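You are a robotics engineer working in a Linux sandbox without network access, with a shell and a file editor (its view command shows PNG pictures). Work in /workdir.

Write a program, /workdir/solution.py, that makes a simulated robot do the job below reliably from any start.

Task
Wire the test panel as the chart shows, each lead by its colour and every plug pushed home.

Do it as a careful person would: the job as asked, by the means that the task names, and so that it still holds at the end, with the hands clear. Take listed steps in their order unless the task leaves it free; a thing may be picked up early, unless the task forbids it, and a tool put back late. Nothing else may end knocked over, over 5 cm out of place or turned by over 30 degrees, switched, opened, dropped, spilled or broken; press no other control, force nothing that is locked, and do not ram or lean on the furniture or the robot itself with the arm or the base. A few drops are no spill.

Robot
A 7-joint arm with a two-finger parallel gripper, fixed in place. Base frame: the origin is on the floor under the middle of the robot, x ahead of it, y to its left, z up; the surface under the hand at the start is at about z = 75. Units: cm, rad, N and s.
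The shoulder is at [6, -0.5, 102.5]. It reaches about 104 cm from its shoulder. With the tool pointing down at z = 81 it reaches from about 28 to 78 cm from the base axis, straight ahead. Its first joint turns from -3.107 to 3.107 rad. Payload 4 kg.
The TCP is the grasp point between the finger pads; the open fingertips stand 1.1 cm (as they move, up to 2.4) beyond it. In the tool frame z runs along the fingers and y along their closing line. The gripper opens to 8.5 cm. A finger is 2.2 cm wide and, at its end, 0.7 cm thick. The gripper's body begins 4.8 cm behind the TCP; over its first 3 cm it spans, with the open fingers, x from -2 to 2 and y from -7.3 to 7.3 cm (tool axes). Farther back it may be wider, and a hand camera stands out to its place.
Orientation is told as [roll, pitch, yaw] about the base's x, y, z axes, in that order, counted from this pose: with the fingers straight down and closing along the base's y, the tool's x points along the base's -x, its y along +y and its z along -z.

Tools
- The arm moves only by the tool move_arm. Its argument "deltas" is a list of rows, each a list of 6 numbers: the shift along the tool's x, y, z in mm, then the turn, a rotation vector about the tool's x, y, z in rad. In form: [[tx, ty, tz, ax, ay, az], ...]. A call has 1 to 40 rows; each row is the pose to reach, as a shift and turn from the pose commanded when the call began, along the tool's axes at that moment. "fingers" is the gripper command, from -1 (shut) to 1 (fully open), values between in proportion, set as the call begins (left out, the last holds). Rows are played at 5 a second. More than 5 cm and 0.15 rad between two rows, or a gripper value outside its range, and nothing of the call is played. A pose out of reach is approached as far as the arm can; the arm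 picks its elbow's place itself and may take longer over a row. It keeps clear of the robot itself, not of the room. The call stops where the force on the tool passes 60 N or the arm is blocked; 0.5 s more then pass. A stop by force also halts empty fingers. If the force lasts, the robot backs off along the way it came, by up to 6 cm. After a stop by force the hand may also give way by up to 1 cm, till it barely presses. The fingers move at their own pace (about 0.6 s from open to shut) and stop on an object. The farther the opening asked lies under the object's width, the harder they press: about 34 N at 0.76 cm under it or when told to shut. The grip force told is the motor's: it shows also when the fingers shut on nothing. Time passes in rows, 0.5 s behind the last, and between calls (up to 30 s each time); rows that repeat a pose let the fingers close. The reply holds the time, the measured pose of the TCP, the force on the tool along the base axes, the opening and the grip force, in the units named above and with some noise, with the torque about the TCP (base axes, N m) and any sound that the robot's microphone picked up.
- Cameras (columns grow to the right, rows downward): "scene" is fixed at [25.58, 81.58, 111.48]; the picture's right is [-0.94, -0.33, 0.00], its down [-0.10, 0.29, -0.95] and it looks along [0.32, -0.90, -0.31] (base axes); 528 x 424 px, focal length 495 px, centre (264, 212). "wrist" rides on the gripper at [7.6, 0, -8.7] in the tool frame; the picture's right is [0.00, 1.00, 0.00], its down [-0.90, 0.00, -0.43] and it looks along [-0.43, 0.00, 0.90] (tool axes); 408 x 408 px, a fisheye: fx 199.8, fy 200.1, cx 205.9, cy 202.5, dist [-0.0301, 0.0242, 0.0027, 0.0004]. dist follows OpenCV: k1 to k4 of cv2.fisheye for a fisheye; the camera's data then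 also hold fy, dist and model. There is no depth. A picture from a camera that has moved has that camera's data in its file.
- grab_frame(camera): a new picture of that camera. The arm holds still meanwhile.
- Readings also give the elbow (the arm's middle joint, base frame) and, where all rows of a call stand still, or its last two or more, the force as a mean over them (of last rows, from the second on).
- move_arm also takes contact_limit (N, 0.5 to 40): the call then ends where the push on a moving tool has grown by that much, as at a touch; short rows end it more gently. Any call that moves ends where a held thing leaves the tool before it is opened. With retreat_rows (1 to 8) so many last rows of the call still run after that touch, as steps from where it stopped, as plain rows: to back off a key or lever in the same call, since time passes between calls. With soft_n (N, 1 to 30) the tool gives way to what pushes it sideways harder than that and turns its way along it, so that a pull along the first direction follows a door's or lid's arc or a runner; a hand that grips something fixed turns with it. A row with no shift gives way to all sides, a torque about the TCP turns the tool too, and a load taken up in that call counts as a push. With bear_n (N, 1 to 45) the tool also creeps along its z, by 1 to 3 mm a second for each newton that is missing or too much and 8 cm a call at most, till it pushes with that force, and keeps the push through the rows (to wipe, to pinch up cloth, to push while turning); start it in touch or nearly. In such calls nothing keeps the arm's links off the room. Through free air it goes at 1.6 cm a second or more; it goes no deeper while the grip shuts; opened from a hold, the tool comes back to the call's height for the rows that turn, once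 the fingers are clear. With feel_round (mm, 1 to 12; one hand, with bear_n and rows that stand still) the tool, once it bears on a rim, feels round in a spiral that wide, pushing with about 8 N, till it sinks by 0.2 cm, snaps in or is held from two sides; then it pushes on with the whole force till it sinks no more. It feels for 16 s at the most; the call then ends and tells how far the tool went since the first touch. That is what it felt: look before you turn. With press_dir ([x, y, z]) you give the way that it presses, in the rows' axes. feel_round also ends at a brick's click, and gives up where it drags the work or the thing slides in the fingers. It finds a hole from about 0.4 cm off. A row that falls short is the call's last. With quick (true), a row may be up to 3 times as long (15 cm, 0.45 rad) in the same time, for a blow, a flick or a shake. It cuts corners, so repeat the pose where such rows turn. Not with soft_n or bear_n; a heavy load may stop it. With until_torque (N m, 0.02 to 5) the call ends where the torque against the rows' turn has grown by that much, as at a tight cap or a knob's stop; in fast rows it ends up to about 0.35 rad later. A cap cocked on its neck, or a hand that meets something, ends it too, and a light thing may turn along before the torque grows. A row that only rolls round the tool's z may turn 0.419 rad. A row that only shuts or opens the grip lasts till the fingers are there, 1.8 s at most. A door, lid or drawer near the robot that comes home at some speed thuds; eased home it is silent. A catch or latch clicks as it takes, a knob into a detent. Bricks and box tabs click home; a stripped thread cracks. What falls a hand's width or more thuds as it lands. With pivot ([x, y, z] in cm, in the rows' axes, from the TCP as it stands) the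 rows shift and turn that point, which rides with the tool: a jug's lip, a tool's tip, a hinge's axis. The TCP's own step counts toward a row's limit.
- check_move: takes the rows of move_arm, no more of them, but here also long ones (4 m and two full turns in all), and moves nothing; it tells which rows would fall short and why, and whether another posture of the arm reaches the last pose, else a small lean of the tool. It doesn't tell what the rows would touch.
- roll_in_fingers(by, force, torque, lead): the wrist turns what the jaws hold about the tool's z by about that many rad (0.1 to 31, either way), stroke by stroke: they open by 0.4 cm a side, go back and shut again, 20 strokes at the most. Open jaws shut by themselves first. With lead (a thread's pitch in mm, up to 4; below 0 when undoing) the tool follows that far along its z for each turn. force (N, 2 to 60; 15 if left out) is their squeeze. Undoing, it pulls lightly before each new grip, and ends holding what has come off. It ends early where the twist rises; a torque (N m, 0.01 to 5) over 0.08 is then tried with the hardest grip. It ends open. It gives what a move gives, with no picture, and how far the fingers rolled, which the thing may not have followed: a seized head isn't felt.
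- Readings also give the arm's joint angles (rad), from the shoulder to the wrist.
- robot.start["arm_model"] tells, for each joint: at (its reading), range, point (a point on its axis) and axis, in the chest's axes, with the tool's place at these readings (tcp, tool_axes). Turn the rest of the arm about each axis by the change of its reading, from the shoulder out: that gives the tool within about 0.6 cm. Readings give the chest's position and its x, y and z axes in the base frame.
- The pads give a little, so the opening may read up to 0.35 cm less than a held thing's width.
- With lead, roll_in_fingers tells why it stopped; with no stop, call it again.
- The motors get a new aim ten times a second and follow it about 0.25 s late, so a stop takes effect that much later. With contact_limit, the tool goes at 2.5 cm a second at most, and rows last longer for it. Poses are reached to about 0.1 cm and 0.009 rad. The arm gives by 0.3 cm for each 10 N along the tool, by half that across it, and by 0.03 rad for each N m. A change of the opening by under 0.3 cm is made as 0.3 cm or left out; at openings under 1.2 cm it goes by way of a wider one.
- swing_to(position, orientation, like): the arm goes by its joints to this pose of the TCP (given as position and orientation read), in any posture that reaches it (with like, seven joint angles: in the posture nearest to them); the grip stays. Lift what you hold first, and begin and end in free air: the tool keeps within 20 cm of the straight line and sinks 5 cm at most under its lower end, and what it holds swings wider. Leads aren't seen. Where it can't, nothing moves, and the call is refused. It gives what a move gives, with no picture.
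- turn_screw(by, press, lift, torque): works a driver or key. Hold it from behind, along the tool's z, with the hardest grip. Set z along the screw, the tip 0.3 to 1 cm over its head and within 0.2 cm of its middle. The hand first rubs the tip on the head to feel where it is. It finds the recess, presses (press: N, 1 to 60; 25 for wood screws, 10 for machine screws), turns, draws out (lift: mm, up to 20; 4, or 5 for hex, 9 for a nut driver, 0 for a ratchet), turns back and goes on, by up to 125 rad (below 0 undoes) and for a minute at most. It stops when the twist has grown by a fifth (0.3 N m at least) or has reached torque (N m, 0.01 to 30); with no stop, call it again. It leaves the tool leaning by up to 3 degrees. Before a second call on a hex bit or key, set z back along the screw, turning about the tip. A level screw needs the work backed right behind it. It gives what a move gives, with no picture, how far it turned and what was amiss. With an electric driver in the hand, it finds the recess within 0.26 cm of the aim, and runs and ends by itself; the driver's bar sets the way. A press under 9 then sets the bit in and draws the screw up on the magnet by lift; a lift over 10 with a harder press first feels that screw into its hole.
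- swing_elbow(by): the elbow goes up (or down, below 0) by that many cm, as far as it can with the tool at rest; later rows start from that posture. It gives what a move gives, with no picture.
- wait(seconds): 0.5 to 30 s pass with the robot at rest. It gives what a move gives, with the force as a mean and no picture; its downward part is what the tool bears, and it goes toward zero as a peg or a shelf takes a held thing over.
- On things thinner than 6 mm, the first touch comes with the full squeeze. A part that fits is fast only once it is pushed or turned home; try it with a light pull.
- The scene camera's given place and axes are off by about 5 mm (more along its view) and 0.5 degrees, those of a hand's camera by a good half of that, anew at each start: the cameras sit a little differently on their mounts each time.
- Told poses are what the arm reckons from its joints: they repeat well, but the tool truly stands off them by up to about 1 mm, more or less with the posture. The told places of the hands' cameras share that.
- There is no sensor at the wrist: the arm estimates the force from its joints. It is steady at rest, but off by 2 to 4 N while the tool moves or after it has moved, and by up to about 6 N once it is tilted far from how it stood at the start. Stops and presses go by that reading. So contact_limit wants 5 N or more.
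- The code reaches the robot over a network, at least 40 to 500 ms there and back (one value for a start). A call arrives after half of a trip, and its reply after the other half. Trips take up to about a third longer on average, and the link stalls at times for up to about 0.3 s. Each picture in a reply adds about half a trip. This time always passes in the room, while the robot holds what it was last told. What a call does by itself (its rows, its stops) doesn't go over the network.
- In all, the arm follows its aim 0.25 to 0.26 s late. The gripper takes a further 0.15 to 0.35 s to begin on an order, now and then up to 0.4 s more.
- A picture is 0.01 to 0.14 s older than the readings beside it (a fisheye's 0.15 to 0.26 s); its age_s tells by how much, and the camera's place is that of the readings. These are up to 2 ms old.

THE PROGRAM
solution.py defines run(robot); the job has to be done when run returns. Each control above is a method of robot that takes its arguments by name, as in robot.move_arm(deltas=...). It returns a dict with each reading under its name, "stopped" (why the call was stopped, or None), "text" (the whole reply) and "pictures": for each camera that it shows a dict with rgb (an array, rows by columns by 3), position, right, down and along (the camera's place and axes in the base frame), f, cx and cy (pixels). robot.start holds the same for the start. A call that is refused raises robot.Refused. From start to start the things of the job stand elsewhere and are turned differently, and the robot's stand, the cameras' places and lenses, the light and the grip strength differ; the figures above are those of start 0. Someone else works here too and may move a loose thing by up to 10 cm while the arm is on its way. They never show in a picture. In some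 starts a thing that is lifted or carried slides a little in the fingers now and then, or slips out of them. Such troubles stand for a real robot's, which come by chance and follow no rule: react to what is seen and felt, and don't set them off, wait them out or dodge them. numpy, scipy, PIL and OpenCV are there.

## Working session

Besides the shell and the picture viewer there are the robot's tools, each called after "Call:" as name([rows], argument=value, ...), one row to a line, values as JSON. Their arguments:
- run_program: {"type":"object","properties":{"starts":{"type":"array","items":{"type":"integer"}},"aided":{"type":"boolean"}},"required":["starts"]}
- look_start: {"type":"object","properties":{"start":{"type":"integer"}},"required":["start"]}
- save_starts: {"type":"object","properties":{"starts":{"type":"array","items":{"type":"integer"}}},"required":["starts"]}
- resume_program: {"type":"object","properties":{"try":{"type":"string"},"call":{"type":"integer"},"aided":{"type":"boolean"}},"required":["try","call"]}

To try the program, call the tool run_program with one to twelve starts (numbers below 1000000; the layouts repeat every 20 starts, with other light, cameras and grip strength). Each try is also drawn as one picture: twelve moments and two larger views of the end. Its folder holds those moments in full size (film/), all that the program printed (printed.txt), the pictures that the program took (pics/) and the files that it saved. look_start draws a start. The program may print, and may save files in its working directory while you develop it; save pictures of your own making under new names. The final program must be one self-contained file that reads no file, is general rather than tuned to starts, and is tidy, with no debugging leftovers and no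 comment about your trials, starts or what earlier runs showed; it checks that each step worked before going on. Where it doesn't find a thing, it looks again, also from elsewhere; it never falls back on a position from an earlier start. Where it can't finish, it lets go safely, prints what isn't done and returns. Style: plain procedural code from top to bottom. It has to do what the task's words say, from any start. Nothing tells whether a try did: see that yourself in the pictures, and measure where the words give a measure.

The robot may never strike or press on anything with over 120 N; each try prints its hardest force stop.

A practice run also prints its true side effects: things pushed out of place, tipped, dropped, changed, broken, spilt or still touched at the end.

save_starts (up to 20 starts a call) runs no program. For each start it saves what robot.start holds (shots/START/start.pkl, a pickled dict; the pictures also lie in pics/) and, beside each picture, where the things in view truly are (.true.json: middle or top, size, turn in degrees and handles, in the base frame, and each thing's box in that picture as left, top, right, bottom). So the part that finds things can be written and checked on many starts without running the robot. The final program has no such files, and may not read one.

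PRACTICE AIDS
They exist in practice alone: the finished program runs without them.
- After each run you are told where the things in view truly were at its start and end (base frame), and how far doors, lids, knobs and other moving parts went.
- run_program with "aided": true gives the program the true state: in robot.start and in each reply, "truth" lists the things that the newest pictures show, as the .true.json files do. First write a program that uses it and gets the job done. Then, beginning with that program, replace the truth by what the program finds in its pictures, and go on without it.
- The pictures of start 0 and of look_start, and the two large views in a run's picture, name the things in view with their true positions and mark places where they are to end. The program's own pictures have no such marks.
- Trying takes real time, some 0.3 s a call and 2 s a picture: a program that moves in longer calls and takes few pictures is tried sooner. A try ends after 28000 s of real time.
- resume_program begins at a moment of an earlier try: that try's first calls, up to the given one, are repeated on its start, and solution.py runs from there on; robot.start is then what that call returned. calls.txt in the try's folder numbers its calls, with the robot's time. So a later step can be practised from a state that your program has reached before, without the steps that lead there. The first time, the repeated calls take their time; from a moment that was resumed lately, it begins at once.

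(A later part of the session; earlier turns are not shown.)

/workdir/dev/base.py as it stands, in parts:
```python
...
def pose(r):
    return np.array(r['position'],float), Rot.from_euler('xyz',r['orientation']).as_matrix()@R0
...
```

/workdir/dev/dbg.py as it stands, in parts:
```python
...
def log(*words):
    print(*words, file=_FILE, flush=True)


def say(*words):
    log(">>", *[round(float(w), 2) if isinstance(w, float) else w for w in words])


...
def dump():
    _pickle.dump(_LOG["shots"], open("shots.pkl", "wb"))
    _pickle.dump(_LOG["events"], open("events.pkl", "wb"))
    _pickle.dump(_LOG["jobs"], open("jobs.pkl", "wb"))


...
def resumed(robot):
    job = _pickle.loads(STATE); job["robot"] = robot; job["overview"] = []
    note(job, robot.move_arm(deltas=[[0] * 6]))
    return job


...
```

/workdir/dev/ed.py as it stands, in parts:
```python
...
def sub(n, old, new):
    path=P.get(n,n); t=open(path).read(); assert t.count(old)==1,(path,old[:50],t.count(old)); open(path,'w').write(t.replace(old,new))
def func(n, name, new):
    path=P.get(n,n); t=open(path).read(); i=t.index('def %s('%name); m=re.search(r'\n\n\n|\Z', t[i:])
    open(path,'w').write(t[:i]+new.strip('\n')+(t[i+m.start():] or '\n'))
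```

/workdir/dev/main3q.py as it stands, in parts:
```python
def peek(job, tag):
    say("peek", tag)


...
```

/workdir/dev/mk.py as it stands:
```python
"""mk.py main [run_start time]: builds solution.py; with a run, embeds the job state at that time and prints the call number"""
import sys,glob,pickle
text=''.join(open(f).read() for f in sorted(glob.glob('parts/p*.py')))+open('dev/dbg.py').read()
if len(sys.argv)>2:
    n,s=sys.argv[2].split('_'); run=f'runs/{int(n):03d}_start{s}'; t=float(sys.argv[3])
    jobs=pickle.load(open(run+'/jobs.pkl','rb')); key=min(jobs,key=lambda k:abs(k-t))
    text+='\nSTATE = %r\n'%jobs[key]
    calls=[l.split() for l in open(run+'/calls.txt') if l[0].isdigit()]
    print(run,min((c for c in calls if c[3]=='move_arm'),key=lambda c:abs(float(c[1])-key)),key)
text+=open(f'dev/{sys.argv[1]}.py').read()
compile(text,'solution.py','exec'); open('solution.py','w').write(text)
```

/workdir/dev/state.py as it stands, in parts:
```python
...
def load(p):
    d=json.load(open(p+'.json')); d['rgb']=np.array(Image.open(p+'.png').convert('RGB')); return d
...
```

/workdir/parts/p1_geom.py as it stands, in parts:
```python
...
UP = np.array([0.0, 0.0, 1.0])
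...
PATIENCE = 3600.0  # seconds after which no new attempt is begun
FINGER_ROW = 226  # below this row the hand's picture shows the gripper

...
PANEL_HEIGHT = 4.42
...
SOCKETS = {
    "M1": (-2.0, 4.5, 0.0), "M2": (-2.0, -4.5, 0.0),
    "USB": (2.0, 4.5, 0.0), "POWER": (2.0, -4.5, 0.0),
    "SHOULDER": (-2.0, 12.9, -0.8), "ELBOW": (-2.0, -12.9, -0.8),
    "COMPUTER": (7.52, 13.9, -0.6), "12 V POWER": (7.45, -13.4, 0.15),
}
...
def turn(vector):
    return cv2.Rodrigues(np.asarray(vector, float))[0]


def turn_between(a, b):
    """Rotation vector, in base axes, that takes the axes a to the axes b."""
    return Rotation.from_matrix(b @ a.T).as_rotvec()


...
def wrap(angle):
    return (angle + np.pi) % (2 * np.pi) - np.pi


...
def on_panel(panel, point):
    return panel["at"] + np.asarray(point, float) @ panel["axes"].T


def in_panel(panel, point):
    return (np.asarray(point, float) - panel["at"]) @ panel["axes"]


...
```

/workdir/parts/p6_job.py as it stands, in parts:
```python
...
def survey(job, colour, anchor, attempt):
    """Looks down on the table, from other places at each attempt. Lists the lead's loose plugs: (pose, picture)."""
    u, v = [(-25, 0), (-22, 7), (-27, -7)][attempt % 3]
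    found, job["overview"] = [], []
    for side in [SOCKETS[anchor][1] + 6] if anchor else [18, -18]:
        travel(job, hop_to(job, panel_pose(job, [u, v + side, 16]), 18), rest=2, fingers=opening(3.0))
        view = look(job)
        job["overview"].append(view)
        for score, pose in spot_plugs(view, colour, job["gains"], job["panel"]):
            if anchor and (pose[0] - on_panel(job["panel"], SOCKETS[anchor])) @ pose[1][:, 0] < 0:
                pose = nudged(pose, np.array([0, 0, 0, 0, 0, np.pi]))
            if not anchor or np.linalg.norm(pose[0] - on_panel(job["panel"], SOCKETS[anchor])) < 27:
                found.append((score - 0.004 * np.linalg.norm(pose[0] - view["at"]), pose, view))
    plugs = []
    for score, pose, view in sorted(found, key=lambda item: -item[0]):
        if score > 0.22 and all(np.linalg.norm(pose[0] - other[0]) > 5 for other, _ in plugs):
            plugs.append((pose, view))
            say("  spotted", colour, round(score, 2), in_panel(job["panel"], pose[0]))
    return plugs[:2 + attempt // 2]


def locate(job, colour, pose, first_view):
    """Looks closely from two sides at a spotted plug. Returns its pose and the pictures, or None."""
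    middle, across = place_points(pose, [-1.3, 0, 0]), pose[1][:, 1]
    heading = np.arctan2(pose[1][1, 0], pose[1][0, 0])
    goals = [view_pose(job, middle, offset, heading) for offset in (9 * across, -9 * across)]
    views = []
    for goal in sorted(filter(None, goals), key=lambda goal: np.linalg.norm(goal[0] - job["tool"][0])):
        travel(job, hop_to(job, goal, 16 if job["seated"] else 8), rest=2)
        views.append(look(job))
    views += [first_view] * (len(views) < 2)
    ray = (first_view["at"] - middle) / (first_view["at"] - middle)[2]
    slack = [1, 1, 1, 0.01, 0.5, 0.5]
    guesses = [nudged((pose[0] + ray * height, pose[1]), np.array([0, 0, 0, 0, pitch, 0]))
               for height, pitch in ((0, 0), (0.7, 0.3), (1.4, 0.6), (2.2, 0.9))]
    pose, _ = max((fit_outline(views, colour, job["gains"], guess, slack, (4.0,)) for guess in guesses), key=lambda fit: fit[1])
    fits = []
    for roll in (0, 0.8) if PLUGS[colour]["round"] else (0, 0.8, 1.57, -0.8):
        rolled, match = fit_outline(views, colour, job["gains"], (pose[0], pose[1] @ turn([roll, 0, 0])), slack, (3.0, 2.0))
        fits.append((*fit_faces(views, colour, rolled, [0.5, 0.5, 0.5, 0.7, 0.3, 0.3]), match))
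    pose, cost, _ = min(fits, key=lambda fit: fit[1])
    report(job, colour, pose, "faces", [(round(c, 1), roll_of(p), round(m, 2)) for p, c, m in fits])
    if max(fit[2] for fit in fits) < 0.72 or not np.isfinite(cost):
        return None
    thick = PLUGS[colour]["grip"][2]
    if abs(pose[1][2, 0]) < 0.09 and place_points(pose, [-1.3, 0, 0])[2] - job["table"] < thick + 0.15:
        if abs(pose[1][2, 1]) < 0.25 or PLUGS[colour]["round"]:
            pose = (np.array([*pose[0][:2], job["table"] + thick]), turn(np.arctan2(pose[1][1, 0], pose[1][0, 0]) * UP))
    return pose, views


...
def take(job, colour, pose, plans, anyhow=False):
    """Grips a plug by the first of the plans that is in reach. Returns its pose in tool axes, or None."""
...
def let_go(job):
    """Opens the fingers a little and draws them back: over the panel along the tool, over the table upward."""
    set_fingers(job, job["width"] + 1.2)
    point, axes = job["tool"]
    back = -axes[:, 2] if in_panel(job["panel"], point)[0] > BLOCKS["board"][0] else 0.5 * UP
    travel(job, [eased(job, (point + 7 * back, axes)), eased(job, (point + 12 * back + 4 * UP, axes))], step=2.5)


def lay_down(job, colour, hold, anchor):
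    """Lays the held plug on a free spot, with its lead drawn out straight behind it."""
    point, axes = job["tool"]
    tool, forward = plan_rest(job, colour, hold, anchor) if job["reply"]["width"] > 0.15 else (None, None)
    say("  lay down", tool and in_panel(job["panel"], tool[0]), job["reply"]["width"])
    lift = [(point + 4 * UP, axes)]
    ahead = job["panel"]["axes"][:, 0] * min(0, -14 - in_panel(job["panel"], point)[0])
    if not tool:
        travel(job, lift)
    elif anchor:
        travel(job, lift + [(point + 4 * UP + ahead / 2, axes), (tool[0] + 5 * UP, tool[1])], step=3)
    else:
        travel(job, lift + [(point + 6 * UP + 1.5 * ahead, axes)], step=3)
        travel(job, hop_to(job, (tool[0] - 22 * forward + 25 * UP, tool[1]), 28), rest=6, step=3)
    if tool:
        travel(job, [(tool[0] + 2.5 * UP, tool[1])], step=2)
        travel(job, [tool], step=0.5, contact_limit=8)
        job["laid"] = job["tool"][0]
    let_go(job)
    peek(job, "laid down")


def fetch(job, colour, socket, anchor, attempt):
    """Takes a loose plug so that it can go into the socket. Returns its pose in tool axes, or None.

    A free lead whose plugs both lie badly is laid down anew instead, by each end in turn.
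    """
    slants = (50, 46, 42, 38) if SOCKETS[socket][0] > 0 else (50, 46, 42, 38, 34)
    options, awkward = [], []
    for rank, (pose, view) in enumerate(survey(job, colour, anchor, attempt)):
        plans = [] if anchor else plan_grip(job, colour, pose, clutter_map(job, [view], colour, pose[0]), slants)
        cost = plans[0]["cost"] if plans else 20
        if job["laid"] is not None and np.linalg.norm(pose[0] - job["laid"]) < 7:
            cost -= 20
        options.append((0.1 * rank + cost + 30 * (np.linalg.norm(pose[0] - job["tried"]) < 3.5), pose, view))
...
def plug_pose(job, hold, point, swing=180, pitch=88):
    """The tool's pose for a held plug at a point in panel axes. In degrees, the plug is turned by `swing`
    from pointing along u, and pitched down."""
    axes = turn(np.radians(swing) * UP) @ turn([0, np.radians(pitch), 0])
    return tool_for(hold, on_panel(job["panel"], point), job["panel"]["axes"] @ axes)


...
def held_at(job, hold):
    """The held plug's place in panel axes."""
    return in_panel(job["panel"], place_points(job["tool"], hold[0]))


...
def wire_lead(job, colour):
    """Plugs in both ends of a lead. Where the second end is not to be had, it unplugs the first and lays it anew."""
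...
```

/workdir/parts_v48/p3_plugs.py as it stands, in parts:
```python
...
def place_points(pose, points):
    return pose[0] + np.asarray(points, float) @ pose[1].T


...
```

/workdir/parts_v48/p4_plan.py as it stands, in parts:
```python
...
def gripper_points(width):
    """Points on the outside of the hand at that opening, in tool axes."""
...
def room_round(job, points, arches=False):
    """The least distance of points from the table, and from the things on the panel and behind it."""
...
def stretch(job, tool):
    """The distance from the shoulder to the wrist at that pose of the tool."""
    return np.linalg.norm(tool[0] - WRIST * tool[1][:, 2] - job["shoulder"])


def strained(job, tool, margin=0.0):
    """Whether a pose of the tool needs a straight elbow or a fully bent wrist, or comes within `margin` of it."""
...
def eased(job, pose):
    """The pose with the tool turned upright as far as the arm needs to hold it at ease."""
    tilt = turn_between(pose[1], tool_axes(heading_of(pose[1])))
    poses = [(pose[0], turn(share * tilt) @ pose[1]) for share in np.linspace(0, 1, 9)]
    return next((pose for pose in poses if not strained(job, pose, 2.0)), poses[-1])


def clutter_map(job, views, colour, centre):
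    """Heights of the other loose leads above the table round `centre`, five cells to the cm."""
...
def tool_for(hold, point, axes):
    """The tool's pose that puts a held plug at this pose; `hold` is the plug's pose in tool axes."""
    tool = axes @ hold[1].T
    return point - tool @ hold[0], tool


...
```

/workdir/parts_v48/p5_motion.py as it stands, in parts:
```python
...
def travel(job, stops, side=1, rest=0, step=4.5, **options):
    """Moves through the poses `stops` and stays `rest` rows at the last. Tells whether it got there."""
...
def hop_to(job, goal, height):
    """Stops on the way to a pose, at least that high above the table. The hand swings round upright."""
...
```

```bash
cd /workdir && python3 - <<'EOF'
import re,glob
for f in sorted(glob.glob('runs/0[3-5]*/log.txt')):
    t=open(f,errors='ignore').read()
    for a in re.findall(r'faces \[(.*?)\] rpy (\[.*?\]) err\(d,w,n\) (\[.*?\]) yaw (\S+) tilt (\S+) (\[.*\])',t):
        m=max(float(x) for x in re.findall(r', (-?[\d.]+)\)',a[5])); err=max(abs(float(x)) for x in a[2].strip('[]').split())
        if m>0.64 and err>1: print(f[5:17],a[0],a[1],'err',err,'match',m)
EOF
cat dev/ed.py; sed -n '/^def fetch/,/^# ---/p' parts/p6_job.py | tail -32; sed -n '/^def wire_lead/,/^def wire_panel/p' parts/p6_job.py
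```

```text
041_start18/ -38.  -58.   -4.5 [  67.   -3. -166.] err 43.76 match 0.68
041_start18/ -37.8 -58.1  -4.7 [  88.    1. -165.] err 45.9 match 0.68
041_start18/ -37.9 -58.1  -4.7 [  84.    2. -164.] err 45.09 match 0.68
041_start18/ -37.9 -58.1  -4.7 [  83.    2. -163.] err 34.55 match 0.68
041_start18/ -37.9 -58.1  -4.8 [  94.    7. -163.] err 32.76 match 0.67
041_start18/ -38.  -58.1  -4.4 [  66.   -4. -165.] err 39.17 match 0.67
041_start19/ -38.  -58.   -5.1 [ 118.   16. -169.] err 39.06 match 0.71
055_start115 -21.1   5.8  -3.6 [-44.  14.  -4.] err 1.04 match 0.65
057_start221 -38.  -58.1  -4.4 [  61.   -8. -165.] err 41.68 match 0.66
import re
P={int(f[7]):f for f in __import__('glob').glob('parts/p*.py')}
def sub(n, old, new):
    path=P.get(n,n); t=open(path).read(); assert t.count(old)==1,(path,old[:50],t.count(old)); open(path,'w').write(t.replace(old,new))
def func(n, name, new):
    path=P.get(n,n); t=open(path).read(); i=t.index('def %s('%name); m=re.search(r'\n\n\n|\Z', t[i:])
    open(path,'w').write(t[:i]+new.strip('\n')+(t[i+m.start():] or '\n'))
    slants = (50, 46, 42, 38) if SOCKETS[socket][0] > 0 else (50, 46, 42, 38, 34)
    options, awkward = [], []
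    for rank, (pose, view) in enumerate(survey(job, colour, anchor, attempt)):
        plans = [] if anchor else plan_grip(job, colour, pose, clutter_map(job, [view], colour, pose[0]), slants)
        cost = plans[0]["cost"] if plans else 20
        if job["laid"] is not None and np.linalg.norm(pose[0] - job["laid"]) < 7:
            cost -= 20
        options.append((0.1 * rank + cost + 30 * (np.linalg.norm(pose[0] - job["tried"]) < 3.5), pose, view))
    for _, pose, view in sorted(options, key=lambda option: option[0]):
        found = locate(job, colour, pose, view)
        if found:
            pose, clutter = found[0], clutter_map(job, found[1], colour, found[0][0])
            plans = plan_grip(job, colour, pose, clutter, slants)
            say("  plans", [round(float(plan["cost"]), 1) for plan in plans[:3]])
            handy = pose[1][:2, 0] @ job["panel"]["axes"][:2, 0] < -0.5 * np.linalg.norm(pose[1][:2, 0]) if anchor else attempt % 3 < 2
            if handy and plans and plans[0]["cost"] < 6 + min(attempt, 2):
                job["tried"] = pose[0]
                return take(job, colour, pose, plans)
            if anchor:
                job["misses"] += 2
                return None
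            awkward.append((pose, clutter))
    for pose, clutter in awkward[1::-1] if job["laid"] is not None else awkward:
        hold = take(job, colour, pose, plan_grip(job, colour, pose, clutter, (25, 12, 0), True), True)
        if hold:
            lay_down(job, colour, hold, None)
            job["misses"] = -1
            break
    return None


# ---------------------------------------------------------------- plugging in
def wire_lead(job, colour):
    """Plugs in both ends of a lead. Where the second end is not to be had, it unplugs the first and lays it anew."""
    link, job["misses"], job["laid"] = job["leads"][colour], 0, None
    ways, relay = cycle(TRAILS[link[0]]), cycle((False, False, True))
    job["colour"] = colour
    for attempt in range(30):
        if "pop" in job["heard"]:
            check_plugs(job)
        inside = [socket for socket in link if socket in job["seated"]]
        if len(inside) == 2 or job["reply"]["time"] > PATIENCE:
            return
        say("=====", colour, attempt, inside)
        unwind(job)
        anchor = inside[0] if inside and job["misses"] < 3 else None
        socket = link[1] if anchor == link[0] else link[0]
        tries = 1 if anchor else 2
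        if inside and not anchor:
            hold, job["misses"] = pull_out(job, colour, inside[0]), 0
            tries = 0 if hold and next(relay) else tries
        else:
            hold = fetch(job, colour, socket, anchor, job["misses"])
        job["misses"] += 1
        if not hold:
            continue
        outcome = None
        for _ in range(tries):
            if holding(job) and (carry(job, hold, socket) if anchor else trail(job, hold, socket, next(ways))):
                outcome = push_home(job, colour, hold, socket)
                say("  outcome", outcome)
            if outcome in ("home", "missed"):
                break
        if outcome == "home":
            job["seated"].add(socket)
            job["misses"] = 0
            let_go(job)
            peek(job, socket + " in")
        else:
            lay_down(job, colour, hold, anchor)


def wire_panel(job):
```

```bash
cd /workdir && grep -a -A7 ">> taut" runs/061_start306/log.txt | cut -c1-150; cp -r parts parts_v49; python3 - <<'EOF'
import sys; sys.path.insert(0,'dev')
from ed import *
func(4,'plan_rest','''
def crowding(job, colour, point):
    """The mean height of other leads round a point of the table."""
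    return clutter_map(job, job["overview"], colour, point)[1][42:79, 42:79].mean()


def above_table(job, tool, lift=0.0):
    """The pose raised by `lift`, or as much more as keeps the opening hand off the table."""
    lowest = place_points(tool, gripper_points(3.0))[:, 2].min()
    return tool[0] + max(lift, job["table"] + 0.3 - lowest) * UP, tool[1]


def plan_rest(job, colour, hold):
    """The tool's pose that lays the held plug of a free lead flat on a clear spot, and the way that the plug then points."""
    options = []
    for u, v, side in product((-16, -20, -24, -28), (6, 14, 22), (1, -1)):
        point = on_panel(job["panel"], [u, v * side, 0.8 - PANEL_HEIGHT])
        level = job["panel"]["axes"] @ turn(side * np.pi / 2 * UP)
        crowd = crowding(job, colour, point - 1.5 * level[:, 0])
        for face, roll, pitch in product((0, np.pi), (0, -0.55, 0.55), (0.1, 0.45, 0.8)):
            at, axes = tool_for(hold, point, level @ turn([0, pitch, 0]) @ turn([face + roll, 0, 0]))
            tool = above_table(job, (at, axes), 0.9 * pitch)
            fits = room_round(job, place_points(tool, gripper_points(3.0)))[1] > 0.6 and stretch(job, tool) > 38
            if axes[2, 2] < -0.4 and fits and not strained(job, tool, 1.0):
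                cost = 30 * crowd + tool[0][2] - at[2] + abs(roll) + pitch + 0.3 * np.linalg.norm(turn_between(job["tool"][1], axes))
                options.append((cost + 0.4 * job["rng"].random(), tool, level[:, 0]))
    return min(options, key=lambda option: option[0])[1:] if options else (None, None)
''')
func(6,'lay_down','''
def draw_out(job, colour, hold, anchor, twist):
    """Straightens and twists the lead whose other plug is in `anchor`. Returns the tool's pose that lays the held one down.

    A lead that comes taut may have loosened that plug, which is then to be plugged in anew.
    """
    def spot(swing, ahead, height):
        return np.array([*SOCKETS[anchor][:2], height]) + turn(np.radians(swing) * UP) @ [ahead, 0, 0]

    upright = min((hold[1] @ turn([k * np.pi / 2, 0, 0]) for k in range(4)), key=lambda axes: axes[2, 2])
    swing = min((178, 166, 190, 154), key=lambda swing: crowding(job, colour, on_panel(job["panel"], spot(swing, 24, 0))) // 0.02)
    high, side = SOCKETS[anchor][2] + 3.8, np.sign(job["winding"])
    near, twisted, straight, rest = (
        eased(job, plug_pose(job, (hold[0], upright @ turn([share * twist, 0, 0])), spot(swing, ahead, height), swing, 0))
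        for ahead, height, share in ((19, high, 0), (25, high, 1), (28.2, high, 1), (25.7, 0.8 - PANEL_HEIGHT, 0.5)))
    travel(job, [near, twisted], side, rest=2, step=2)
    travel(job, [straight], side, rest=3, step=0.4, contact_limit=6)
    say("  taut", held_at(job, hold) - SOCKETS[anchor], swing, twist, job["reply"]["contact_force"], job["reply"]["stopped"])
    peek(job, "taut")
    if job["reply"]["stopped"]:
        job["misses"] = RETRIES
    return above_table(job, rest)


def lay_down(job, colour, hold, anchor, twist=0.0):
    """Lays the held plug on a clear spot, with its lead drawn out straight behind it."""
    (point, axes), tool = job["tool"], None
    ahead = job["panel"]["axes"][:, 0] * min(0, -14 - in_panel(job["panel"], point)[0])
    travel(job, [(point + 4 * UP, axes)])
    if job["reply"]["width"] > 0.15 and anchor:
        travel(job, [(point + 4 * UP + ahead / 2, axes)], step=3)
        tool = draw_out(job, colour, hold, anchor, twist)
    elif job["reply"]["width"] > 0.15:
        tool, forward = plan_rest(job, colour, hold)
        if tool:
            travel(job, [(point + 6 * UP + 1.5 * ahead, axes)], step=3)
            travel(job, hop_to(job, (tool[0] - 22 * forward + 25 * UP, tool[1]), 28), rest=6, step=3)
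    say("  lay down", tool and in_panel(job["panel"], tool[0]), job["reply"]["width"])
    if tool:
        travel(job, [(tool[0] + 2.5 * UP, tool[1])], np.sign(job["winding"]), step=2)
        travel(job, [tool], step=0.5, contact_limit=8)
        job["laid"] = job["tool"][0]
    let_go(job)
    peek(job, "laid down")
''')
sub(6,'''    A free lead whose plugs both lie badly is laid down anew instead, by each end in turn.
''','''    A plug that lies badly is laid down anew instead; a free lead by each end in turn.
''')
sub(6,'''        found = locate(job, colour, pose, view)
        if found:''','''        found = locate(job, colour, pose, view, 0.67 if anchor else 0.72)
        if found:''')
sub(6,'''            if handy and plans and plans[0]["cost"] < 6 + min(attempt, 2):
                job["tried"] = pose[0]
                return take(job, colour, pose, plans)
            if anchor:
                job["misses"] += 2
                return None
            awkward.append((pose, clutter))
''','''            if handy and plans and plans[0]["cost"] < (3 + 1.5 * attempt if anchor else 6 + min(attempt, 2)):
                job["tried"] = pose[0]
                return take(job, colour, pose, plans)
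            awkward.append((pose, clutter))
            if anchor:
                break
''')
sub(6,'''        if hold:
            lay_down(job, colour, hold, None)
            job["misses"] = -1
            break
''','''        if hold:
            job["misses"] = attempt if anchor else -1
            roll = wrap(2 * np.arctan2(pose[1][2, 1], pose[1][2, 2])) / 2
            lay_down(job, colour, hold, anchor, np.clip(roll, -0.9, 0.9))
            break
''')
sub(6,'job["misses"] < 3 else None','job["misses"] < RETRIES else None')
sub(6,'def locate(job, colour, pose, first_view):','def locate(job, colour, pose, first_view, likeness):')
sub(6,'for fit in fits) < 0.72 or','for fit in fits) < likeness or')
sub(6,'SOCKETS[anchor])) < 27:','SOCKETS[anchor])) < 30:')
sub(6,'Returns its pose and the pictures, or None."""','Returns its pose and the pictures, or None if it isn\'t that like one."""')
sub(1,'FINGER_ROW = 226','RETRIES = 5  # attempts at a lead\'s second plug before its first is plugged in anew\nFINGER_ROW = 226')
EOF
cat > dev/m_s.py <<'EOF'


def run(robot):
    job = resumed(robot)
    global PATIENCE
    PATIENCE = job["reply"]["time"] + 500
    try:
        wire_lead(job, COLOUR)
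    except Exception:
        log(traceback.format_exc()); print("CRASH")
    print(sorted(job["seated"]))
    dump()


COLOUR = "yellow"
EOF
python3 dev/mk.py m_s 58_306 0
```

```text
>> taut [-28.21   0.99   3.82] [2.1, -2.1, -1.0] 1.19 set()
>> [scene 5] taut t2254 [-29.2 -11.9   3. ] y-89 t90; [ -2.1 -12.8   0.5] y-89 t4;
   t2256.7 [-25.42 -12.71  -0.31] [ 0.49  0.39 -1.37] F [0.9, 0.7, -2.0] w 1.19 q [-2.29  1.32 -1.28  1.67  0.7   1.28  2.56] el 113.41  
   t2257.9 [-25.37 -12.81  -1.49] [ 0.48  0.39 -1.37] F [2.7, 0.8, -0.9] w 1.19 q [-2.28  1.34 -1.26  1.66  0.71  1.27  2.57] el 112.71  
   t2259.9 [-25.38 -12.8   -1.45] [ 0.49  0.39 -1.37] F [3.4, 1.8, 0.7] w 2.4 q [-2.28  1.34 -1.26  1.66  0.71  1.28  2.57] el 112.71  
   t2261.5 [-25.46 -12.79   8.58] [ 0.48  0.39 -1.38] F [0.6, 0.0, -0.7] w 2.4 q [-2.31  1.19 -1.39  1.62  0.57  1.42  2.53] el 118.6  
   t2267.3 [-25.03  -7.89  15.57] [0.   0.   2.11] F [1.2, 0.3, -1.7] w 3.0 q [-1.75  0.38 -0.68  1.83  0.27  1.03 -0.07] el 141.79  
   t2269.5 [-25.09  -6.96  15.97] [0.   0.   1.58] F [0.5, 0.5, -0.9] w 3.0 q [-1.65  0.35 -0.57  1.81  0.22  1.04 -0.57] el 142.09  
runs/058_start306 ['2', '10.3', 's', 'move_arm'] 0.0
```

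```bash
cd /workdir && python3 - <<'EOF'
import sys; sys.path.insert(0,'dev')
from ed import *
sub(6,'''            job["misses"] = attempt if anchor else -1
            roll = wrap(2 * np.arctan2(pose[1][2, 1], pose[1][2, 2])) / 2
            lay_down(job, colour, hold, anchor, np.clip(roll, -0.9, 0.9))
''','''            roll = wrap(2 * np.arctan2(pose[1][2, 1], pose[1][2, 2])) / 2
            lay_down(job, colour, hold, anchor, np.clip(roll, -0.9, 0.9))
            if not anchor:
                job["misses"] = -1
''')
EOF
python3 dev/mk.py m_s 58_306 0
```

```text
runs/058_start306 ['2', '10.3', 's', 'move_arm'] 0.0
```

Call:
resume_program(try="058_start306", call=901, aided=true)

```text
start 306: the program ran to its end; ended at 2329 s after 57 calls; force stops 0; side effects: none; picture: runs/062_start306/film.png
truly, at the start (base frame, cm): blue lead middle [15.7, -37.0, 75.4]; blue plug middle [29.3, -31.1, 75.6], turned -66.0 degrees; blue plug middle [2.2, -43.2, 75.6], turned -66.0 degrees; yellow lead middle [40.7, -45.9, 75.4]; yellow plug middle [55.5, -45.6, 75.6], turned -89.0 degrees; yellow plug middle [25.9, -46.1, 75.6], turned -89.0 degrees; white lead middle [2.7, -50.8, 75.3]; white plug middle [17.3, -52.4, 75.4], turned -96.0 degrees; white plug middle [-11.9, -49.4, 75.4], turned -96.0 degrees; red lead middle [37.4, -40.7, 75.3]; red plug middle [52.1, -41.0, 75.5], turned -91.0 degrees; red plug middle [22.8, -40.3, 75.5], turned -91.0 degrees
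truly, at the end (base frame, cm): blue lead middle [35.8, -62.4, 84.8]; blue plug middle [39.7, -59.6, 79.9], turned 180.0 degrees; blue plug middle [31.3, -59.6, 80.6], turned 180.0 degrees; yellow lead middle [19.9, -58.3, 87.1]; yellow plug middle [22.3, -59.7, 80.7], turned 180.0 degrees; yellow plug middle [13.9, -59.6, 79.9], turned -180.0 degrees; white lead middle [34.0, -69.0, 84.5]; white plug middle [40.7, -69.1, 80.2], turned 180.0 degrees; white plug middle [31.3, -63.6, 80.8], turned 179.0 degrees; red lead middle [19.8, -69.3, 85.1]; red plug middle [13.3, -69.1, 80.8], turned 91.0 degrees; red plug middle [22.3, -63.6, 80.8], turned 180.0 degrees; wiring chart middle [30.5, -84.4, 88.3], turned 178.0 degrees
['12 V POWER', 'COMPUTER', 'ELBOW', 'M1', 'M2', 'POWER', 'SHOULDER', 'USB']
```

```bash
cd /workdir; grep -a ">>" runs/062_start306/log.txt | grep -av "shot\|spotted\|confirm" | cut -c1-110; grep -an "===== white 1 \|===== white 19" runs/057_start221/log.txt; grep -a -B3 "===== white 1 \|===== white 19" runs/057_start221/log.txt | cut -c1-60
```

```text
>> ===== yellow 0 ['ELBOW']
>>   faces [-13.   -2.1  -3.5] rpy [86. -1. 78.] err(d,w,n) [-0.24  0.19 -0.14] yaw -1.1 tilt -0.5 [(3.1, 9, 0
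>>   plans []
>>   plan 0.4 open 2.52 slant 25 up 1.0 stretch 43.65
>>   gripped 1.19 short [ 0.04 -0.01 -0.03]
>>   held [-13.1  -2.2   1.5] rpy [86. -0. 78.] err(d,w,n) [-0.27  0.09 -0.07] yaw -4.5 tilt -1.3 1.19
>>   taut [-28.16   0.96   3.82] 178 0.9 [1.9, -2.9, -1.1] None
>> [scene 4] taut t2256 [-29.1 -11.9   3. ] y88 t91; [ -2.1 -12.8   0.5] y-89 t4;
>>   lay down [-25.47 -12.92  -0.92] 1.19
>> [scene 5] laid down t2263 [-23.1 -11.7  -3.8] y69 t90; [ -2.1 -12.8   0.5] y-89 t2;
>> ===== yellow 1 ['ELBOW']
>>   faces [-23.  -11.8  -3.9] rpy [ -1.   0. 159.] err(d,w,n) [-0.08 -0.01 -0.11] yaw -0.3 tilt -0.4 [(2.3, 0
>>   plans [0.4, 0.7, 0.8]
>>   plan 0.4 open 2.8 slant 50 up 1.0 stretch 62.14
>>   gripped 1.51 short [-0.06 -0.    0.04]
>>   held [-23.1 -11.8   1.1] rpy [  0.  -0. 159.] err(d,w,n) [-0.02  0.03 -0.06] yaw -0.4 tilt -4.0 1.51
>>   held [-1.9 -4.4  3.6] rpy  err(d,w,n) [-0.07  0.04 -0.08] yaw -0.0 tilt -4.1 1.51
>>   rim 0.13
>>   prod [-0.02  0.  ] [ 0.18 -0.01 -0.56]
>>   push M2 0 -0.10 [0.17 0.02 0.03] {'snap'} [2.3 1.8 0.3]
>>   held [-1.8 -4.5  1.3] rpy  err(d,w,n) [-0.01  0.09 -0.03] yaw -0.2 tilt -1.7 1.49
>>   outcome home
>> [scene 13] M2 in t2328 [-1.9 -4.4  1.3] y-89 t2; [ -2.  -12.8   0.5] y-89 t1;
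94:>> ===== white 1 ['USB']
938:>> ===== white 19 ['USB']
   t153.3 [-0.33  4.51  2.59] [-0.  -0.7 -0. ] F [-0.8, 1.8,
   t155.3 [-8.07  4.6  15.64] [-0.01 -0.68  0.01] F [-1.4, 1
>> peek USB in
>> ===== white 1 ['USB']
--
   t1464.6 [0.14 4.5  2.85] [ 0.   -0.69  0.  ] F [-1.0, 1.1
   t1466.6 [-7.6   4.43 16.05] [ 0.   -0.68  0.  ] F [-1.2, 
>> peek USB in
>> ===== white 19 ['USB']
```

```bash
cd /workdir && sed -i 's/^COLOUR = .*/COLOUR = "white"/' dev/m_s.py && sed -i 's/^    global PATIENCE/    job["seated"] |= ADD\n    global PATIENCE/' dev/m_s.py && echo 'ADD = {"USB"}' >> dev/m_s.py && python3 dev/mk.py m_s 57_221 155.3
```

```text
runs/057_start221 ['62', '155.3', 's', 'move_arm'] 155.3
```

Call:
resume_program(try="057_start221", call=62, aided=true)

```text
start 221: the program ran to its end; ended at 279 s after 68 calls; force stops 0; side effects: none; picture: runs/063_start221/film.png
truly, at the start (base frame, cm): blue lead middle [43.1, 6.0, 75.4]; blue plug middle [48.4, 19.8, 75.6], turned -21.0 degrees; blue plug middle [37.5, -7.8, 75.6], turned -25.0 degrees; yellow lead middle [52.9, 35.2, 75.4]; yellow plug middle [47.8, 49.2, 75.6], turned 20.0 degrees; yellow plug middle [57.9, 21.2, 75.6], turned 20.0 degrees; white lead middle [61.8, 8.7, 75.3]; white plug middle [62.6, 23.3, 75.4], turned -3.0 degrees; white plug middle [61.2, -5.9, 75.4], turned -3.0 degrees; red lead middle [51.9, 26.6, 75.3]; red plug middle [53.4, 41.2, 75.5], turned -6.0 degrees; red plug middle [50.1, 12.0, 75.5], turned -9.0 degrees
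truly, at the end (base frame, cm): blue lead middle [43.1, 6.0, 75.4]; blue plug middle [48.4, 19.8, 75.6], turned -21.0 degrees; blue plug middle [37.5, -7.8, 75.6], turned -25.0 degrees; yellow lead middle [53.1, 35.3, 75.4]; yellow plug middle [47.8, 49.2, 75.6], turned 20.0 degrees; yellow plug middle [58.3, 21.3, 75.6], turned 18.0 degrees; white lead middle [73.8, 24.7, 83.8]; white plug middle [79.1, 30.6, 80.2], turned 90.0 degrees; white plug middle [73.6, 21.1, 80.9], turned -91.0 degrees; red lead middle [52.2, 26.5, 75.3]; red plug middle [53.4, 41.1, 75.5], turned -6.0 degrees; red plug middle [50.2, 11.9, 75.5], turned -13.0 degrees; wiring chart middle [94.3, 17.7, 88.3], turned -89.0 degrees; hub cap middle [73.3, 61.3, 75.8], turned 90.0 degrees; output flange middle [57.3, 64.2, 77.6], turned -80.0 degrees; bearing bridge middle [65.8, 69.8, 75.7], turned -93.0 degrees
['COMPUTER', 'USB']
```

```bash
cd /workdir; grep -a ">>" runs/063_start221/log.txt | grep -av "shot\|spotted\|confirm" | cut -c1-110
```

```text
>> ===== white 0 ['USB']
>>   faces [-14.1  -0.4  -3.1] rpy [ 86.  29. 177.] err(d,w,n) [ 0.03 -0.12  0.03] yaw 6.0 tilt -2.6 [(6.5, 17
>>   plans []
>>   plan 0.33 open 2.44 slant 25 up 0.88 stretch 51.62
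>>   gripped 0.88 short [-0.01  0.02 -0.02]
>>   held [-15.   -0.6   1.7] rpy [ 86.  28. 177.] err(d,w,n) [ 0.05 -0.11 -0.01] yaw 1.2 tilt -2.4 0.88
>>   taut [-27.39   6.77   3.73] 166 0.9 [1.5, 2.0, 1.4] None
>> [scene 5] taut t199 [-24.1  10.8   3.8] y78 t91; [1.8 4.5 1.4] y88 t8;
>>   lay down [-20.88   9.5   -0.92] 0.88
>> [scene 6] laid down t205 [-19.1  10.9  -3.5] y70 t76; [1.9 4.5 1.4] y89 t5;
>> ===== white 1 ['USB']
>>   faces [-19.1  10.9  -3.5] rpy [-24.  17. 154.] err(d,w,n) [ 0.03 -0.01  0.01] yaw 0.6 tilt -2.7 [(2.7, -2
>>   plans [1.5, 1.8, 1.9]
>>   plan 1.52 open 3.5 slant 50 up 0.88 stretch 62.14
>>   gripped 1.6 short [-0.09 -0.    0.03]
>>   held [-20.1  10.5   1.2] rpy [-20.  21. 166.] err(d,w,n) [0.04 0.03 0.08] yaw 1.0 tilt -8.9 1.6
>>   held [ 7.5 13.9  3.1] rpy  err(d,w,n) [-0.05 -0.05  0.08] yaw -1.0 tilt -8.8 1.6
>>   rim 0.02
>>   prod [-0.02  0.  ] [-0.06  0.07 -0.04]
>>   prod [0.14 0.  ] [ 0.12 -0.03 -0.21]
>>   prod [-0.1  -0.12] [-0.08 -0.03 -0.4 ]
>>   push COMPUTER 0 -0.14 [-0.27 -0.03 -0.12] {'snap'} [3.91 4.09 1.5 ]
>>   held [ 7.3 13.9  0.6] rpy  err(d,w,n) [ 0.11 -0.09  0.24] yaw 0.4 tilt -0.0 1.6
>>   outcome home
>> [scene 14] COMPUTER in t279 [ 7.5 13.8  0.7] y89 t0; [2.  4.3 1.4] y88 t4;
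```

```bash
cd /workdir && python3 - <<'EOF'
import pickle,numpy as np
for run,col in (('063_start221','white'),('062_start306','yellow'),('059_start306','yellow')):
    sh=pickle.load(open(f'runs/{run}/shots.pkl','rb'))
    for i,s in enumerate(sh):
        if s['rgb'].shape[1]>408 or i==0:
            print(run,i,[(t['centre'],t['tilt']) for t in s['truth'] if t['name']==col+' plug' and t['centre'][2]>79.5 ])
print([t for t in s['truth'] if t['name']==col+' plug'][0])
EOF
```

```text
063_start221 0 [([73.5, 21.3, 80.9], 3)]
063_start221 5 [([47.5, 27.6, 83.3], 91), ([73.4, 21.3, 80.9], 8)]
063_start221 6 [([73.5, 21.3, 80.9], 5)]
063_start221 14 [([79.1, 30.6, 80.2], 0), ([73.6, 21.1, 80.9], 4)]
062_start306 0 [([13.9, -59.6, 79.9], 1)]
062_start306 4 [([14.9, -32.5, 82.4], 91), ([13.9, -59.5, 79.9], 4)]
062_start306 5 [([13.9, -59.5, 79.9], 2)]
062_start306 13 [([22.3, -59.7, 80.7], 2), ([13.9, -59.6, 79.9], 1)]
059_start306 0 [([13.8, -59.6, 79.8], 0)]
059_start306 1 [([13.8, -59.6, 79.8], 0)]
059_start306 6 [([14.9, -38.7, 82.4], 91), ([13.8, -59.6, 79.8], 0)]
059_start306 7 [([14.8, -31.1, 82.6], 91), ([13.9, -59.3, 80.1], 9)]
059_start306 8 [([13.9, -59.5, 80.2], 3)]
059_start306 10 [([13.9, -59.5, 80.2], 3)]
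059_start306 15 [([14.8, -38.6, 82.3], 90), ([13.9, -59.5, 80.2], 2)]
059_start306 16 [([14.8, -31.2, 82.5], 90), ([13.9, -59.3, 80.1], 9)]
059_start306 17 [([13.9, -59.5, 80.2], 3)]
059_start306 19 [([13.9, -59.5, 80.2], 3)]
{'name': 'yellow plug', 'centre': [14.7, -35.8, 75.6], 'size': [1.5, 1.2, 4.9], 'yaw': -5.0, 'tilt': 90, 'foot_top_z': [75.0, 76.2]}
```

```bash
cd /workdir && sed -i 's/(28.2, high, 1)/(28.0, high, 1)/' parts/p6_job.py && cat dev/main3.py | head -30; cat > dev/main10.py <<'EOF'


def check_hold(job, colour, hold):
    say("held", job["reply"]["width"])


_run, _fetch, _forced = run, fetch, set()


def fetch(job, colour, socket, anchor, attempt):
    if anchor and colour not in _forced:
        _forced.add(colour)
        attempt = -2
    return _fetch(job, colour, socket, anchor, attempt)


def run(robot):
    try:
        _run(robot)
    except Exception as error:
        log(traceback.format_exc())
        print("CRASH", repr(error)[:100])
    dump()
EOF
python3 dev/mk.py main10
```

```text
_run = run


def run(robot):
    try:
        _run(robot)
    except Exception as error:
        log(traceback.format_exc())
        print("CRASH", repr(error)[:100])
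    dump()
```

Call:
run_program(starts=[301,303,306,302], aided=true)

```text
start 301: the program ran to its end; ended at 3678 s after 1605 calls; force stops 0; side effects: none; picture: runs/064_start301/film.png
truly, at the start (base frame, cm): blue lead middle [43.1, 6.0, 75.4]; blue plug middle [48.4, 19.8, 75.6], turned -21.0 degrees; blue plug middle [37.5, -7.8, 75.6], turned -25.0 degrees; yellow lead middle [52.9, 35.2, 75.4]; yellow plug middle [47.7, 49.2, 75.6], turned 20.0 degrees; yellow plug middle [57.9, 21.3, 75.6], turned 20.0 degrees; white lead middle [61.8, 8.7, 75.3]; white plug middle [62.6, 23.3, 75.4], turned -3.0 degrees; white plug middle [61.2, -5.9, 75.4], turned -3.0 degrees; red lead middle [51.8, 26.6, 75.3]; red plug middle [53.4, 41.2, 75.5], turned -6.0 degrees; red plug middle [50.1, 12.0, 75.5], turned -9.0 degrees
truly, at the end (base frame, cm): blue lead middle [60.7, 18.9, 79.3]; blue plug middle [47.6, 22.1, 75.8], turned -54.0 degrees; blue plug middle [69.5, 21.3, 80.7], turned -90.0 degrees; yellow lead middle [69.2, 8.6, 81.5]; yellow plug middle [69.5, 12.3, 80.7], turned -90.0 degrees; yellow plug middle [69.6, 3.9, 79.9], turned -90.0 degrees; white lead middle [75.0, 25.2, 82.5]; white plug middle [79.1, 30.7, 80.3], turned 90.0 degrees; white plug middle [73.6, 21.3, 80.9], turned -90.0 degrees; red lead middle [76.9, 6.2, 87.6]; red plug middle [79.0, 3.4, 80.8], turned -180.0 degrees; red plug middle [73.6, 12.3, 80.9], turned -90.0 degrees; wiring chart middle [94.3, 17.7, 88.3], turned -89.0 degrees
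Not done, no plug in: SHOULDER

start 303: the program ran to its end; ended at 1868 s after 913 calls; force stops 0; side effects: none; picture: runs/064_start303/film.png
truly, at the start (base frame, cm): blue lead middle [5.8, -37.8, 75.4]; blue plug middle [19.6, -32.4, 75.6], turned -68.0 degrees; blue plug middle [-8.0, -43.4, 75.6], turned -68.0 degrees; yellow lead middle [42.7, -39.3, 75.4]; yellow plug middle [56.9, -34.8, 75.6], turned -73.0 degrees; yellow plug middle [28.5, -43.6, 75.6], turned -73.0 degrees; white lead middle [-1.5, -47.3, 75.3]; white plug middle [13.2, -47.4, 75.4], turned -90.0 degrees; white plug middle [-16.1, -47.4, 75.4], turned -90.0 degrees; red lead middle [42.2, -51.3, 75.3]; red plug middle [56.7, -53.7, 75.5], turned -100.0 degrees; red plug middle [27.7, -48.6, 75.5], turned -100.0 degrees
truly, at the end (base frame, cm): blue lead middle [31.3, -59.2, 82.4]; blue plug middle [34.7, -59.6, 79.8], turned 180.0 degrees; blue plug middle [26.3, -59.6, 80.7], turned -180.0 degrees; yellow lead middle [14.2, -60.2, 88.1]; yellow plug middle [8.9, -59.6, 79.9], turned 0.0 degrees; yellow plug middle [17.2, -59.6, 80.6], turned 180.0 degrees; white lead middle [31.2, -65.2, 83.3]; white plug middle [26.3, -63.6, 80.9], turned 0.0 degrees; white plug middle [35.7, -69.1, 80.3], turned 0.0 degrees; red lead middle [14.5, -65.0, 84.0]; red plug middle [17.3, -63.6, 80.9], turned 0.0 degrees; red plug middle [8.4, -69.1, 80.8], turned 90.0 degrees; wiring chart middle [25.5, -85.0, 88.3], turned 180.0 degrees
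All four leads are plugged in.

start 306: the program ran to its end; ended at 1380 s after 650 calls; force stops 0; side effects: none; picture: runs/064_start306/film.png
truly, at the start (base frame, cm): blue lead middle [15.7, -37.0, 75.4]; blue plug middle [29.3, -31.1, 75.6], turned -66.0 degrees; blue plug middle [2.2, -43.2, 75.6], turned -66.0 degrees; yellow lead middle [40.7, -45.9, 75.4]; yellow plug middle [55.5, -45.6, 75.6], turned -89.0 degrees; yellow plug middle [25.9, -46.1, 75.6], turned -89.0 degrees; white lead middle [2.7, -50.8, 75.3]; white plug middle [17.3, -52.4, 75.4], turned -96.0 degrees; white plug middle [-11.9, -49.4, 75.4], turned -96.0 degrees; red lead middle [37.4, -40.7, 75.3]; red plug middle [52.1, -41.0, 75.5], turned -91.0 degrees; red plug middle [22.8, -40.3, 75.5], turned -91.0 degrees
truly, at the end (base frame, cm): blue lead middle [36.2, -60.1, 82.5]; blue plug middle [39.7, -59.6, 79.8], turned 179.0 degrees; blue plug middle [31.2, -59.6, 80.7], turned 180.0 degrees; yellow lead middle [18.4, -59.6, 81.4]; yellow plug middle [22.3, -59.6, 80.6], turned 179.0 degrees; yellow plug middle [13.8, -59.6, 79.9], turned 180.0 degrees; white lead middle [36.2, -65.8, 86.2]; white plug middle [40.7, -69.1, 80.2], turned -180.0 degrees; white plug middle [31.1, -63.5, 80.9], turned 179.0 degrees; red lead middle [16.1, -67.4, 87.1]; red plug middle [13.3, -69.1, 80.8], turned 90.0 degrees; red plug middle [22.3, -63.6, 80.9], turned 180.0 degrees; wiring chart middle [30.5, -84.4, 88.3], turned 178.0 degrees
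All four leads are plugged in.

start 302: the program ran to its end; ended at 2490 s after 1131 calls; force stops 0; side effects: none; picture: runs/064_start302/film.png
truly, at the start (base frame, cm): blue lead middle [46.3, -6.4, 75.4]; blue plug middle [46.2, 8.5, 75.6], turned 0.0 degrees; blue plug middle [46.5, -21.2, 75.6], turned 0.0 degrees; yellow lead middle [42.5, 27.2, 75.4]; yellow plug middle [48.8, 40.7, 75.6], turned -25.0 degrees; yellow plug middle [36.2, 13.8, 75.6], turned -25.0 degrees; white lead middle [57.5, -8.3, 75.3]; white plug middle [58.4, 6.3, 75.4], turned -3.0 degrees; white plug middle [56.7, -22.9, 75.4], turned -4.0 degrees; red lead middle [56.9, 27.2, 75.3]; red plug middle [59.4, 41.6, 75.5], turned -10.0 degrees; red plug middle [54.2, 12.8, 75.5], turned -10.0 degrees; output flange middle [52.3, 59.3, 77.6], turned -80.0 degrees; hub cap middle [68.3, 56.3, 75.8], turned 90.0 degrees
truly, at the end (base frame, cm): blue lead middle [63.8, 19.3, 84.4]; blue plug middle [64.6, 24.7, 79.8], turned 90.0 degrees; blue plug middle [64.6, 16.3, 80.7], turned 90.0 degrees; yellow lead middle [65.1, 4.6, 87.9]; yellow plug middle [64.6, 7.3, 80.7], turned 90.0 degrees; yellow plug middle [64.6, -1.1, 79.9], turned -90.0 degrees; white lead middle [72.7, 21.1, 82.5]; white plug middle [74.1, 25.7, 80.2], turned -90.0 degrees; white plug middle [68.6, 16.3, 80.8], turned -90.0 degrees; red lead middle [69.9, 4.5, 83.7]; red plug middle [68.5, 7.3, 80.9], turned 90.0 degrees; red plug middle [74.1, -1.6, 80.8], turned -180.0 degrees; wiring chart middle [89.9, 12.7, 88.3], turned -91.0 degrees
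All four leads are plugged in.
```

```bash
cd /workdir && cat > dev/sm2.py <<'EOF'
import sys,re
for s in sys.argv[2:]:
    t=open(f'runs/{int(sys.argv[1]):03d}_start{s}/log.txt').read(); out=[]; col=None
    for k,p in enumerate(t.split('>> ===== ')[1:]):
        c=p.split()[0]
        if c!=col: out.append('\n '+c[:3].upper()+':'); col=c
        two="['" in p.split('\n')[0]; w=[]
        f=re.findall(r'faces \[(.*?)\] rpy \[(.*?)\]',p)
        if 'regrip' in p.split('>> shares')[0]: w.append('PULL')
        elif two and f: a=[float(x) for x in f[-1][1].split()]; w.append('(%d,%d)r%dp%dh%d'%(*[round(float(x)) for x in f[-1][0].split()[:2]],a[0],a[1],a[2]%360))
        elif not two: w.append('a')
        pl=re.search(r'  plan ([\d.]+) open \S+ slant (\d+)',p)
        if pl and 'gripped' not in p: w.append('moved')
        if not pl and 'PULL' not in w: w.append('noplan')
        w+=[o[:4] for o in re.findall(r'outcome (\w+)',p)]
        for m in re.finditer(r'taut \[(.*?)\] (\d+) (\S+) \[.*?\] (\w+)',p):
            x=[float(v) for v in m[1].split()]; w.append('D%s%s'%(m[2],'' if m[4]=='None' else '!%.0f'%((x[0]**2+x[1]**2)**.5)))
        if not two and 'lay down' in p: w.append('lay')
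        out.append('-'.join(w)+';')
    print(s,' '.join(out))
EOF
python3 dev/sm2.py 64 301 303 306 302
```

```text
301 
 WHI: a-home; (-16,7)r-1p21h166-D166; (-20,10)r91p15h158-D166; (-20,10)r91p15h162-D166; (-20,10)r92p16h162-D166; (-20,10)r92p15h164-D166; PULL-home; (-18,5)r-19p7h197-home; 
 RED: a-home; (-13,0)r-2p13h153-D178; (-19,-5)r4p0h165-home; 
 BLU: a-home; (-17,7)r-27p4h181-D178; (-24,5)r91p1h194-D178; (-24,5)r91p1h188-D178; (-24,5)r90p0h191-D178; (-24,5)r91p1h187-D178; PULL-home; (-20,16)r90p1h150-D178; (-24,6)r91p1h189-D178; (-24,5)r92p1h191-D178; (-24,5)r91p1h190-D178; (-24,4)r92p-1h191-D178; PULL-home; (-22,4)r92p1h194-D178; (-23,5)r91p1h192-D178; (-23,5)r91p1h193-D178; (-24,5)r92p1h190-D178; (-24,5)r92p1h192-D178; PULL; a-home; (-12,5)r61p-20h116; (-11,6)r113p6h276; (-12,6)r111p12h275; (-11,6)r10p14h272-D178; (-23,6)r89p-4h158-D178; PULL-home; (-19,-2)r89p-12h169-D178; (-22,6)r89p-4h153-D178; (-23,6)r90p1h162-D178; (-23,4)r91p0h162-D178; 
 YEL: a-home; (-12,-3)r-12p2h152-D178; (-24,-13)r91p1h188-D178; (-25,-13)r91p2h184-D178; (-24,-12)r91p2h187-D178; (-24,-12)r92p1h185-D178; PULL-home; (-18,-1)r2p1h146-home; 
 BLU: (-24,4)r89p0h173-D178; (-23,5)r90p0h160-D178; (-23,4)r90p1h165-D178; (-23,4)r91p1h162-D178; (-23,4)r90p0h167-D178; PULL-home; (-21,7)r68p1h177-D178; (-24,5)r90p-2h180-D178; (-23,5)r90p-3h173-D178;
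303 
 WHI: a-home; (-13,9)r-13p17h167-D190; (-20,0)r91p3h196-D190; (-20,0)r81p-2h190-D190; (-21,2)r-88p-11h185-D190; (-20,0)r89p2h195-D190; PULL-home; (-20,-2)r90p3h197-D190; (-21,0)r94p-9h188-D190; (-20,0)r92p3h194-D190; (-20,0)r89p3h193-D190; (-21,1)r-30p-10h187-moved; PULL-home; (-16,12)r-26p3h167-D190; (-22,1)r1p12h196-home; 
 RED: a-home; (-11,3)r-7p24h148-D178; (-18,-4)r2p0h187-home; 
 BLU: a-home; (-14,9)r0p0h178-D178; (-24,6)r91p4h193-D178; (-25,5)r91p2h189-D178; (-25,5)r91p1h187-D178; (-25,5)r91p1h187-D178; PULL-home; (-20,14)r-8p12h159-miss-D178; (-24,5)r2p17h202-home; 
 YEL: a-home; (-13,-2)r51p21h171-D178; (-22,-11)r2p1h197-home;
306 
 WHI: a-home; (-12,8)r0p7h180-D178; (-21,5)r-28p14h183-home; 
 RED: a-home; (-14,-2)r71p15h159-D178; (-20,-4)r1p0h168-home; 
 BLU: a-home; (-17,9)r-1p10h174-D178; (-24,6)r91p0h187-D178; (-25,5)r92p1h185-D178; (-25,5)r90p1h186-D178; (-25,5)r91p1h187-D178; PULL-home; (-19,14)r-3p0h160-home; 
 YEL: a-home; (-13,-4)r-3p3h151-D178; (-23,-12)r91p1h194-D178; (-24,-12)r90p1h187-D178; (-24,-12)r91p1h185-D178; (-24,-13)r90p1h185-D178; PULL-home; (-18,-1)r1p0h147-home;
302 
 WHI: a-home; (-12,9)r-3p9h171-D178; (-20,5)r-50p1h188-noplan; (-20,5)r119p2h187-D178; (-21,5)r91p3h185-D178; (-21,5)r91p4h183-D178; PULL-home; (-18,4)r1p18h190-home; 
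 RED: a-noplan; a-home; (-14,1)r-1p20h167-D166; (-18,2)r1p0h176-home; 
 BLU: a-home; (-17,5)r-12p13h189-D190; (-23,0)r90p0h204-D190; (-24,0)r91p1h196-D190; (-24,0)r91p1h198-D190; (-24,0)r91p1h198-D190; PULL-home; (-21,12)r90p0h135-D190; (-24,0)r91p0h200-D190; (-24,0)r90p0h200-D190; (-24,0)r91p0h199-D190; (-24,0)r91p0h199-D190; PULL-home; (-22,0)r90p0h190-D190; (-24,1)r91p0h197-D190; (-24,1)r91p0h200-D190; (-24,0)r91p0h197-D190; (-24,0)r91p0h197-D190; PULL; a-home; (-10,4)r-58p2h269-D190; (-23,1)r45p0h164-noplan; (-23,1)r44p0h164-noplan; (-23,1)r44p0h164-noplan; (-23,1)r44p0h164-noplan; PULL-home; (-17,-2)r10p-10h199-home; 
 YEL: a-home; (-15,1)r0p12h159-D178; (-24,-12)r1p1h194-home;
```

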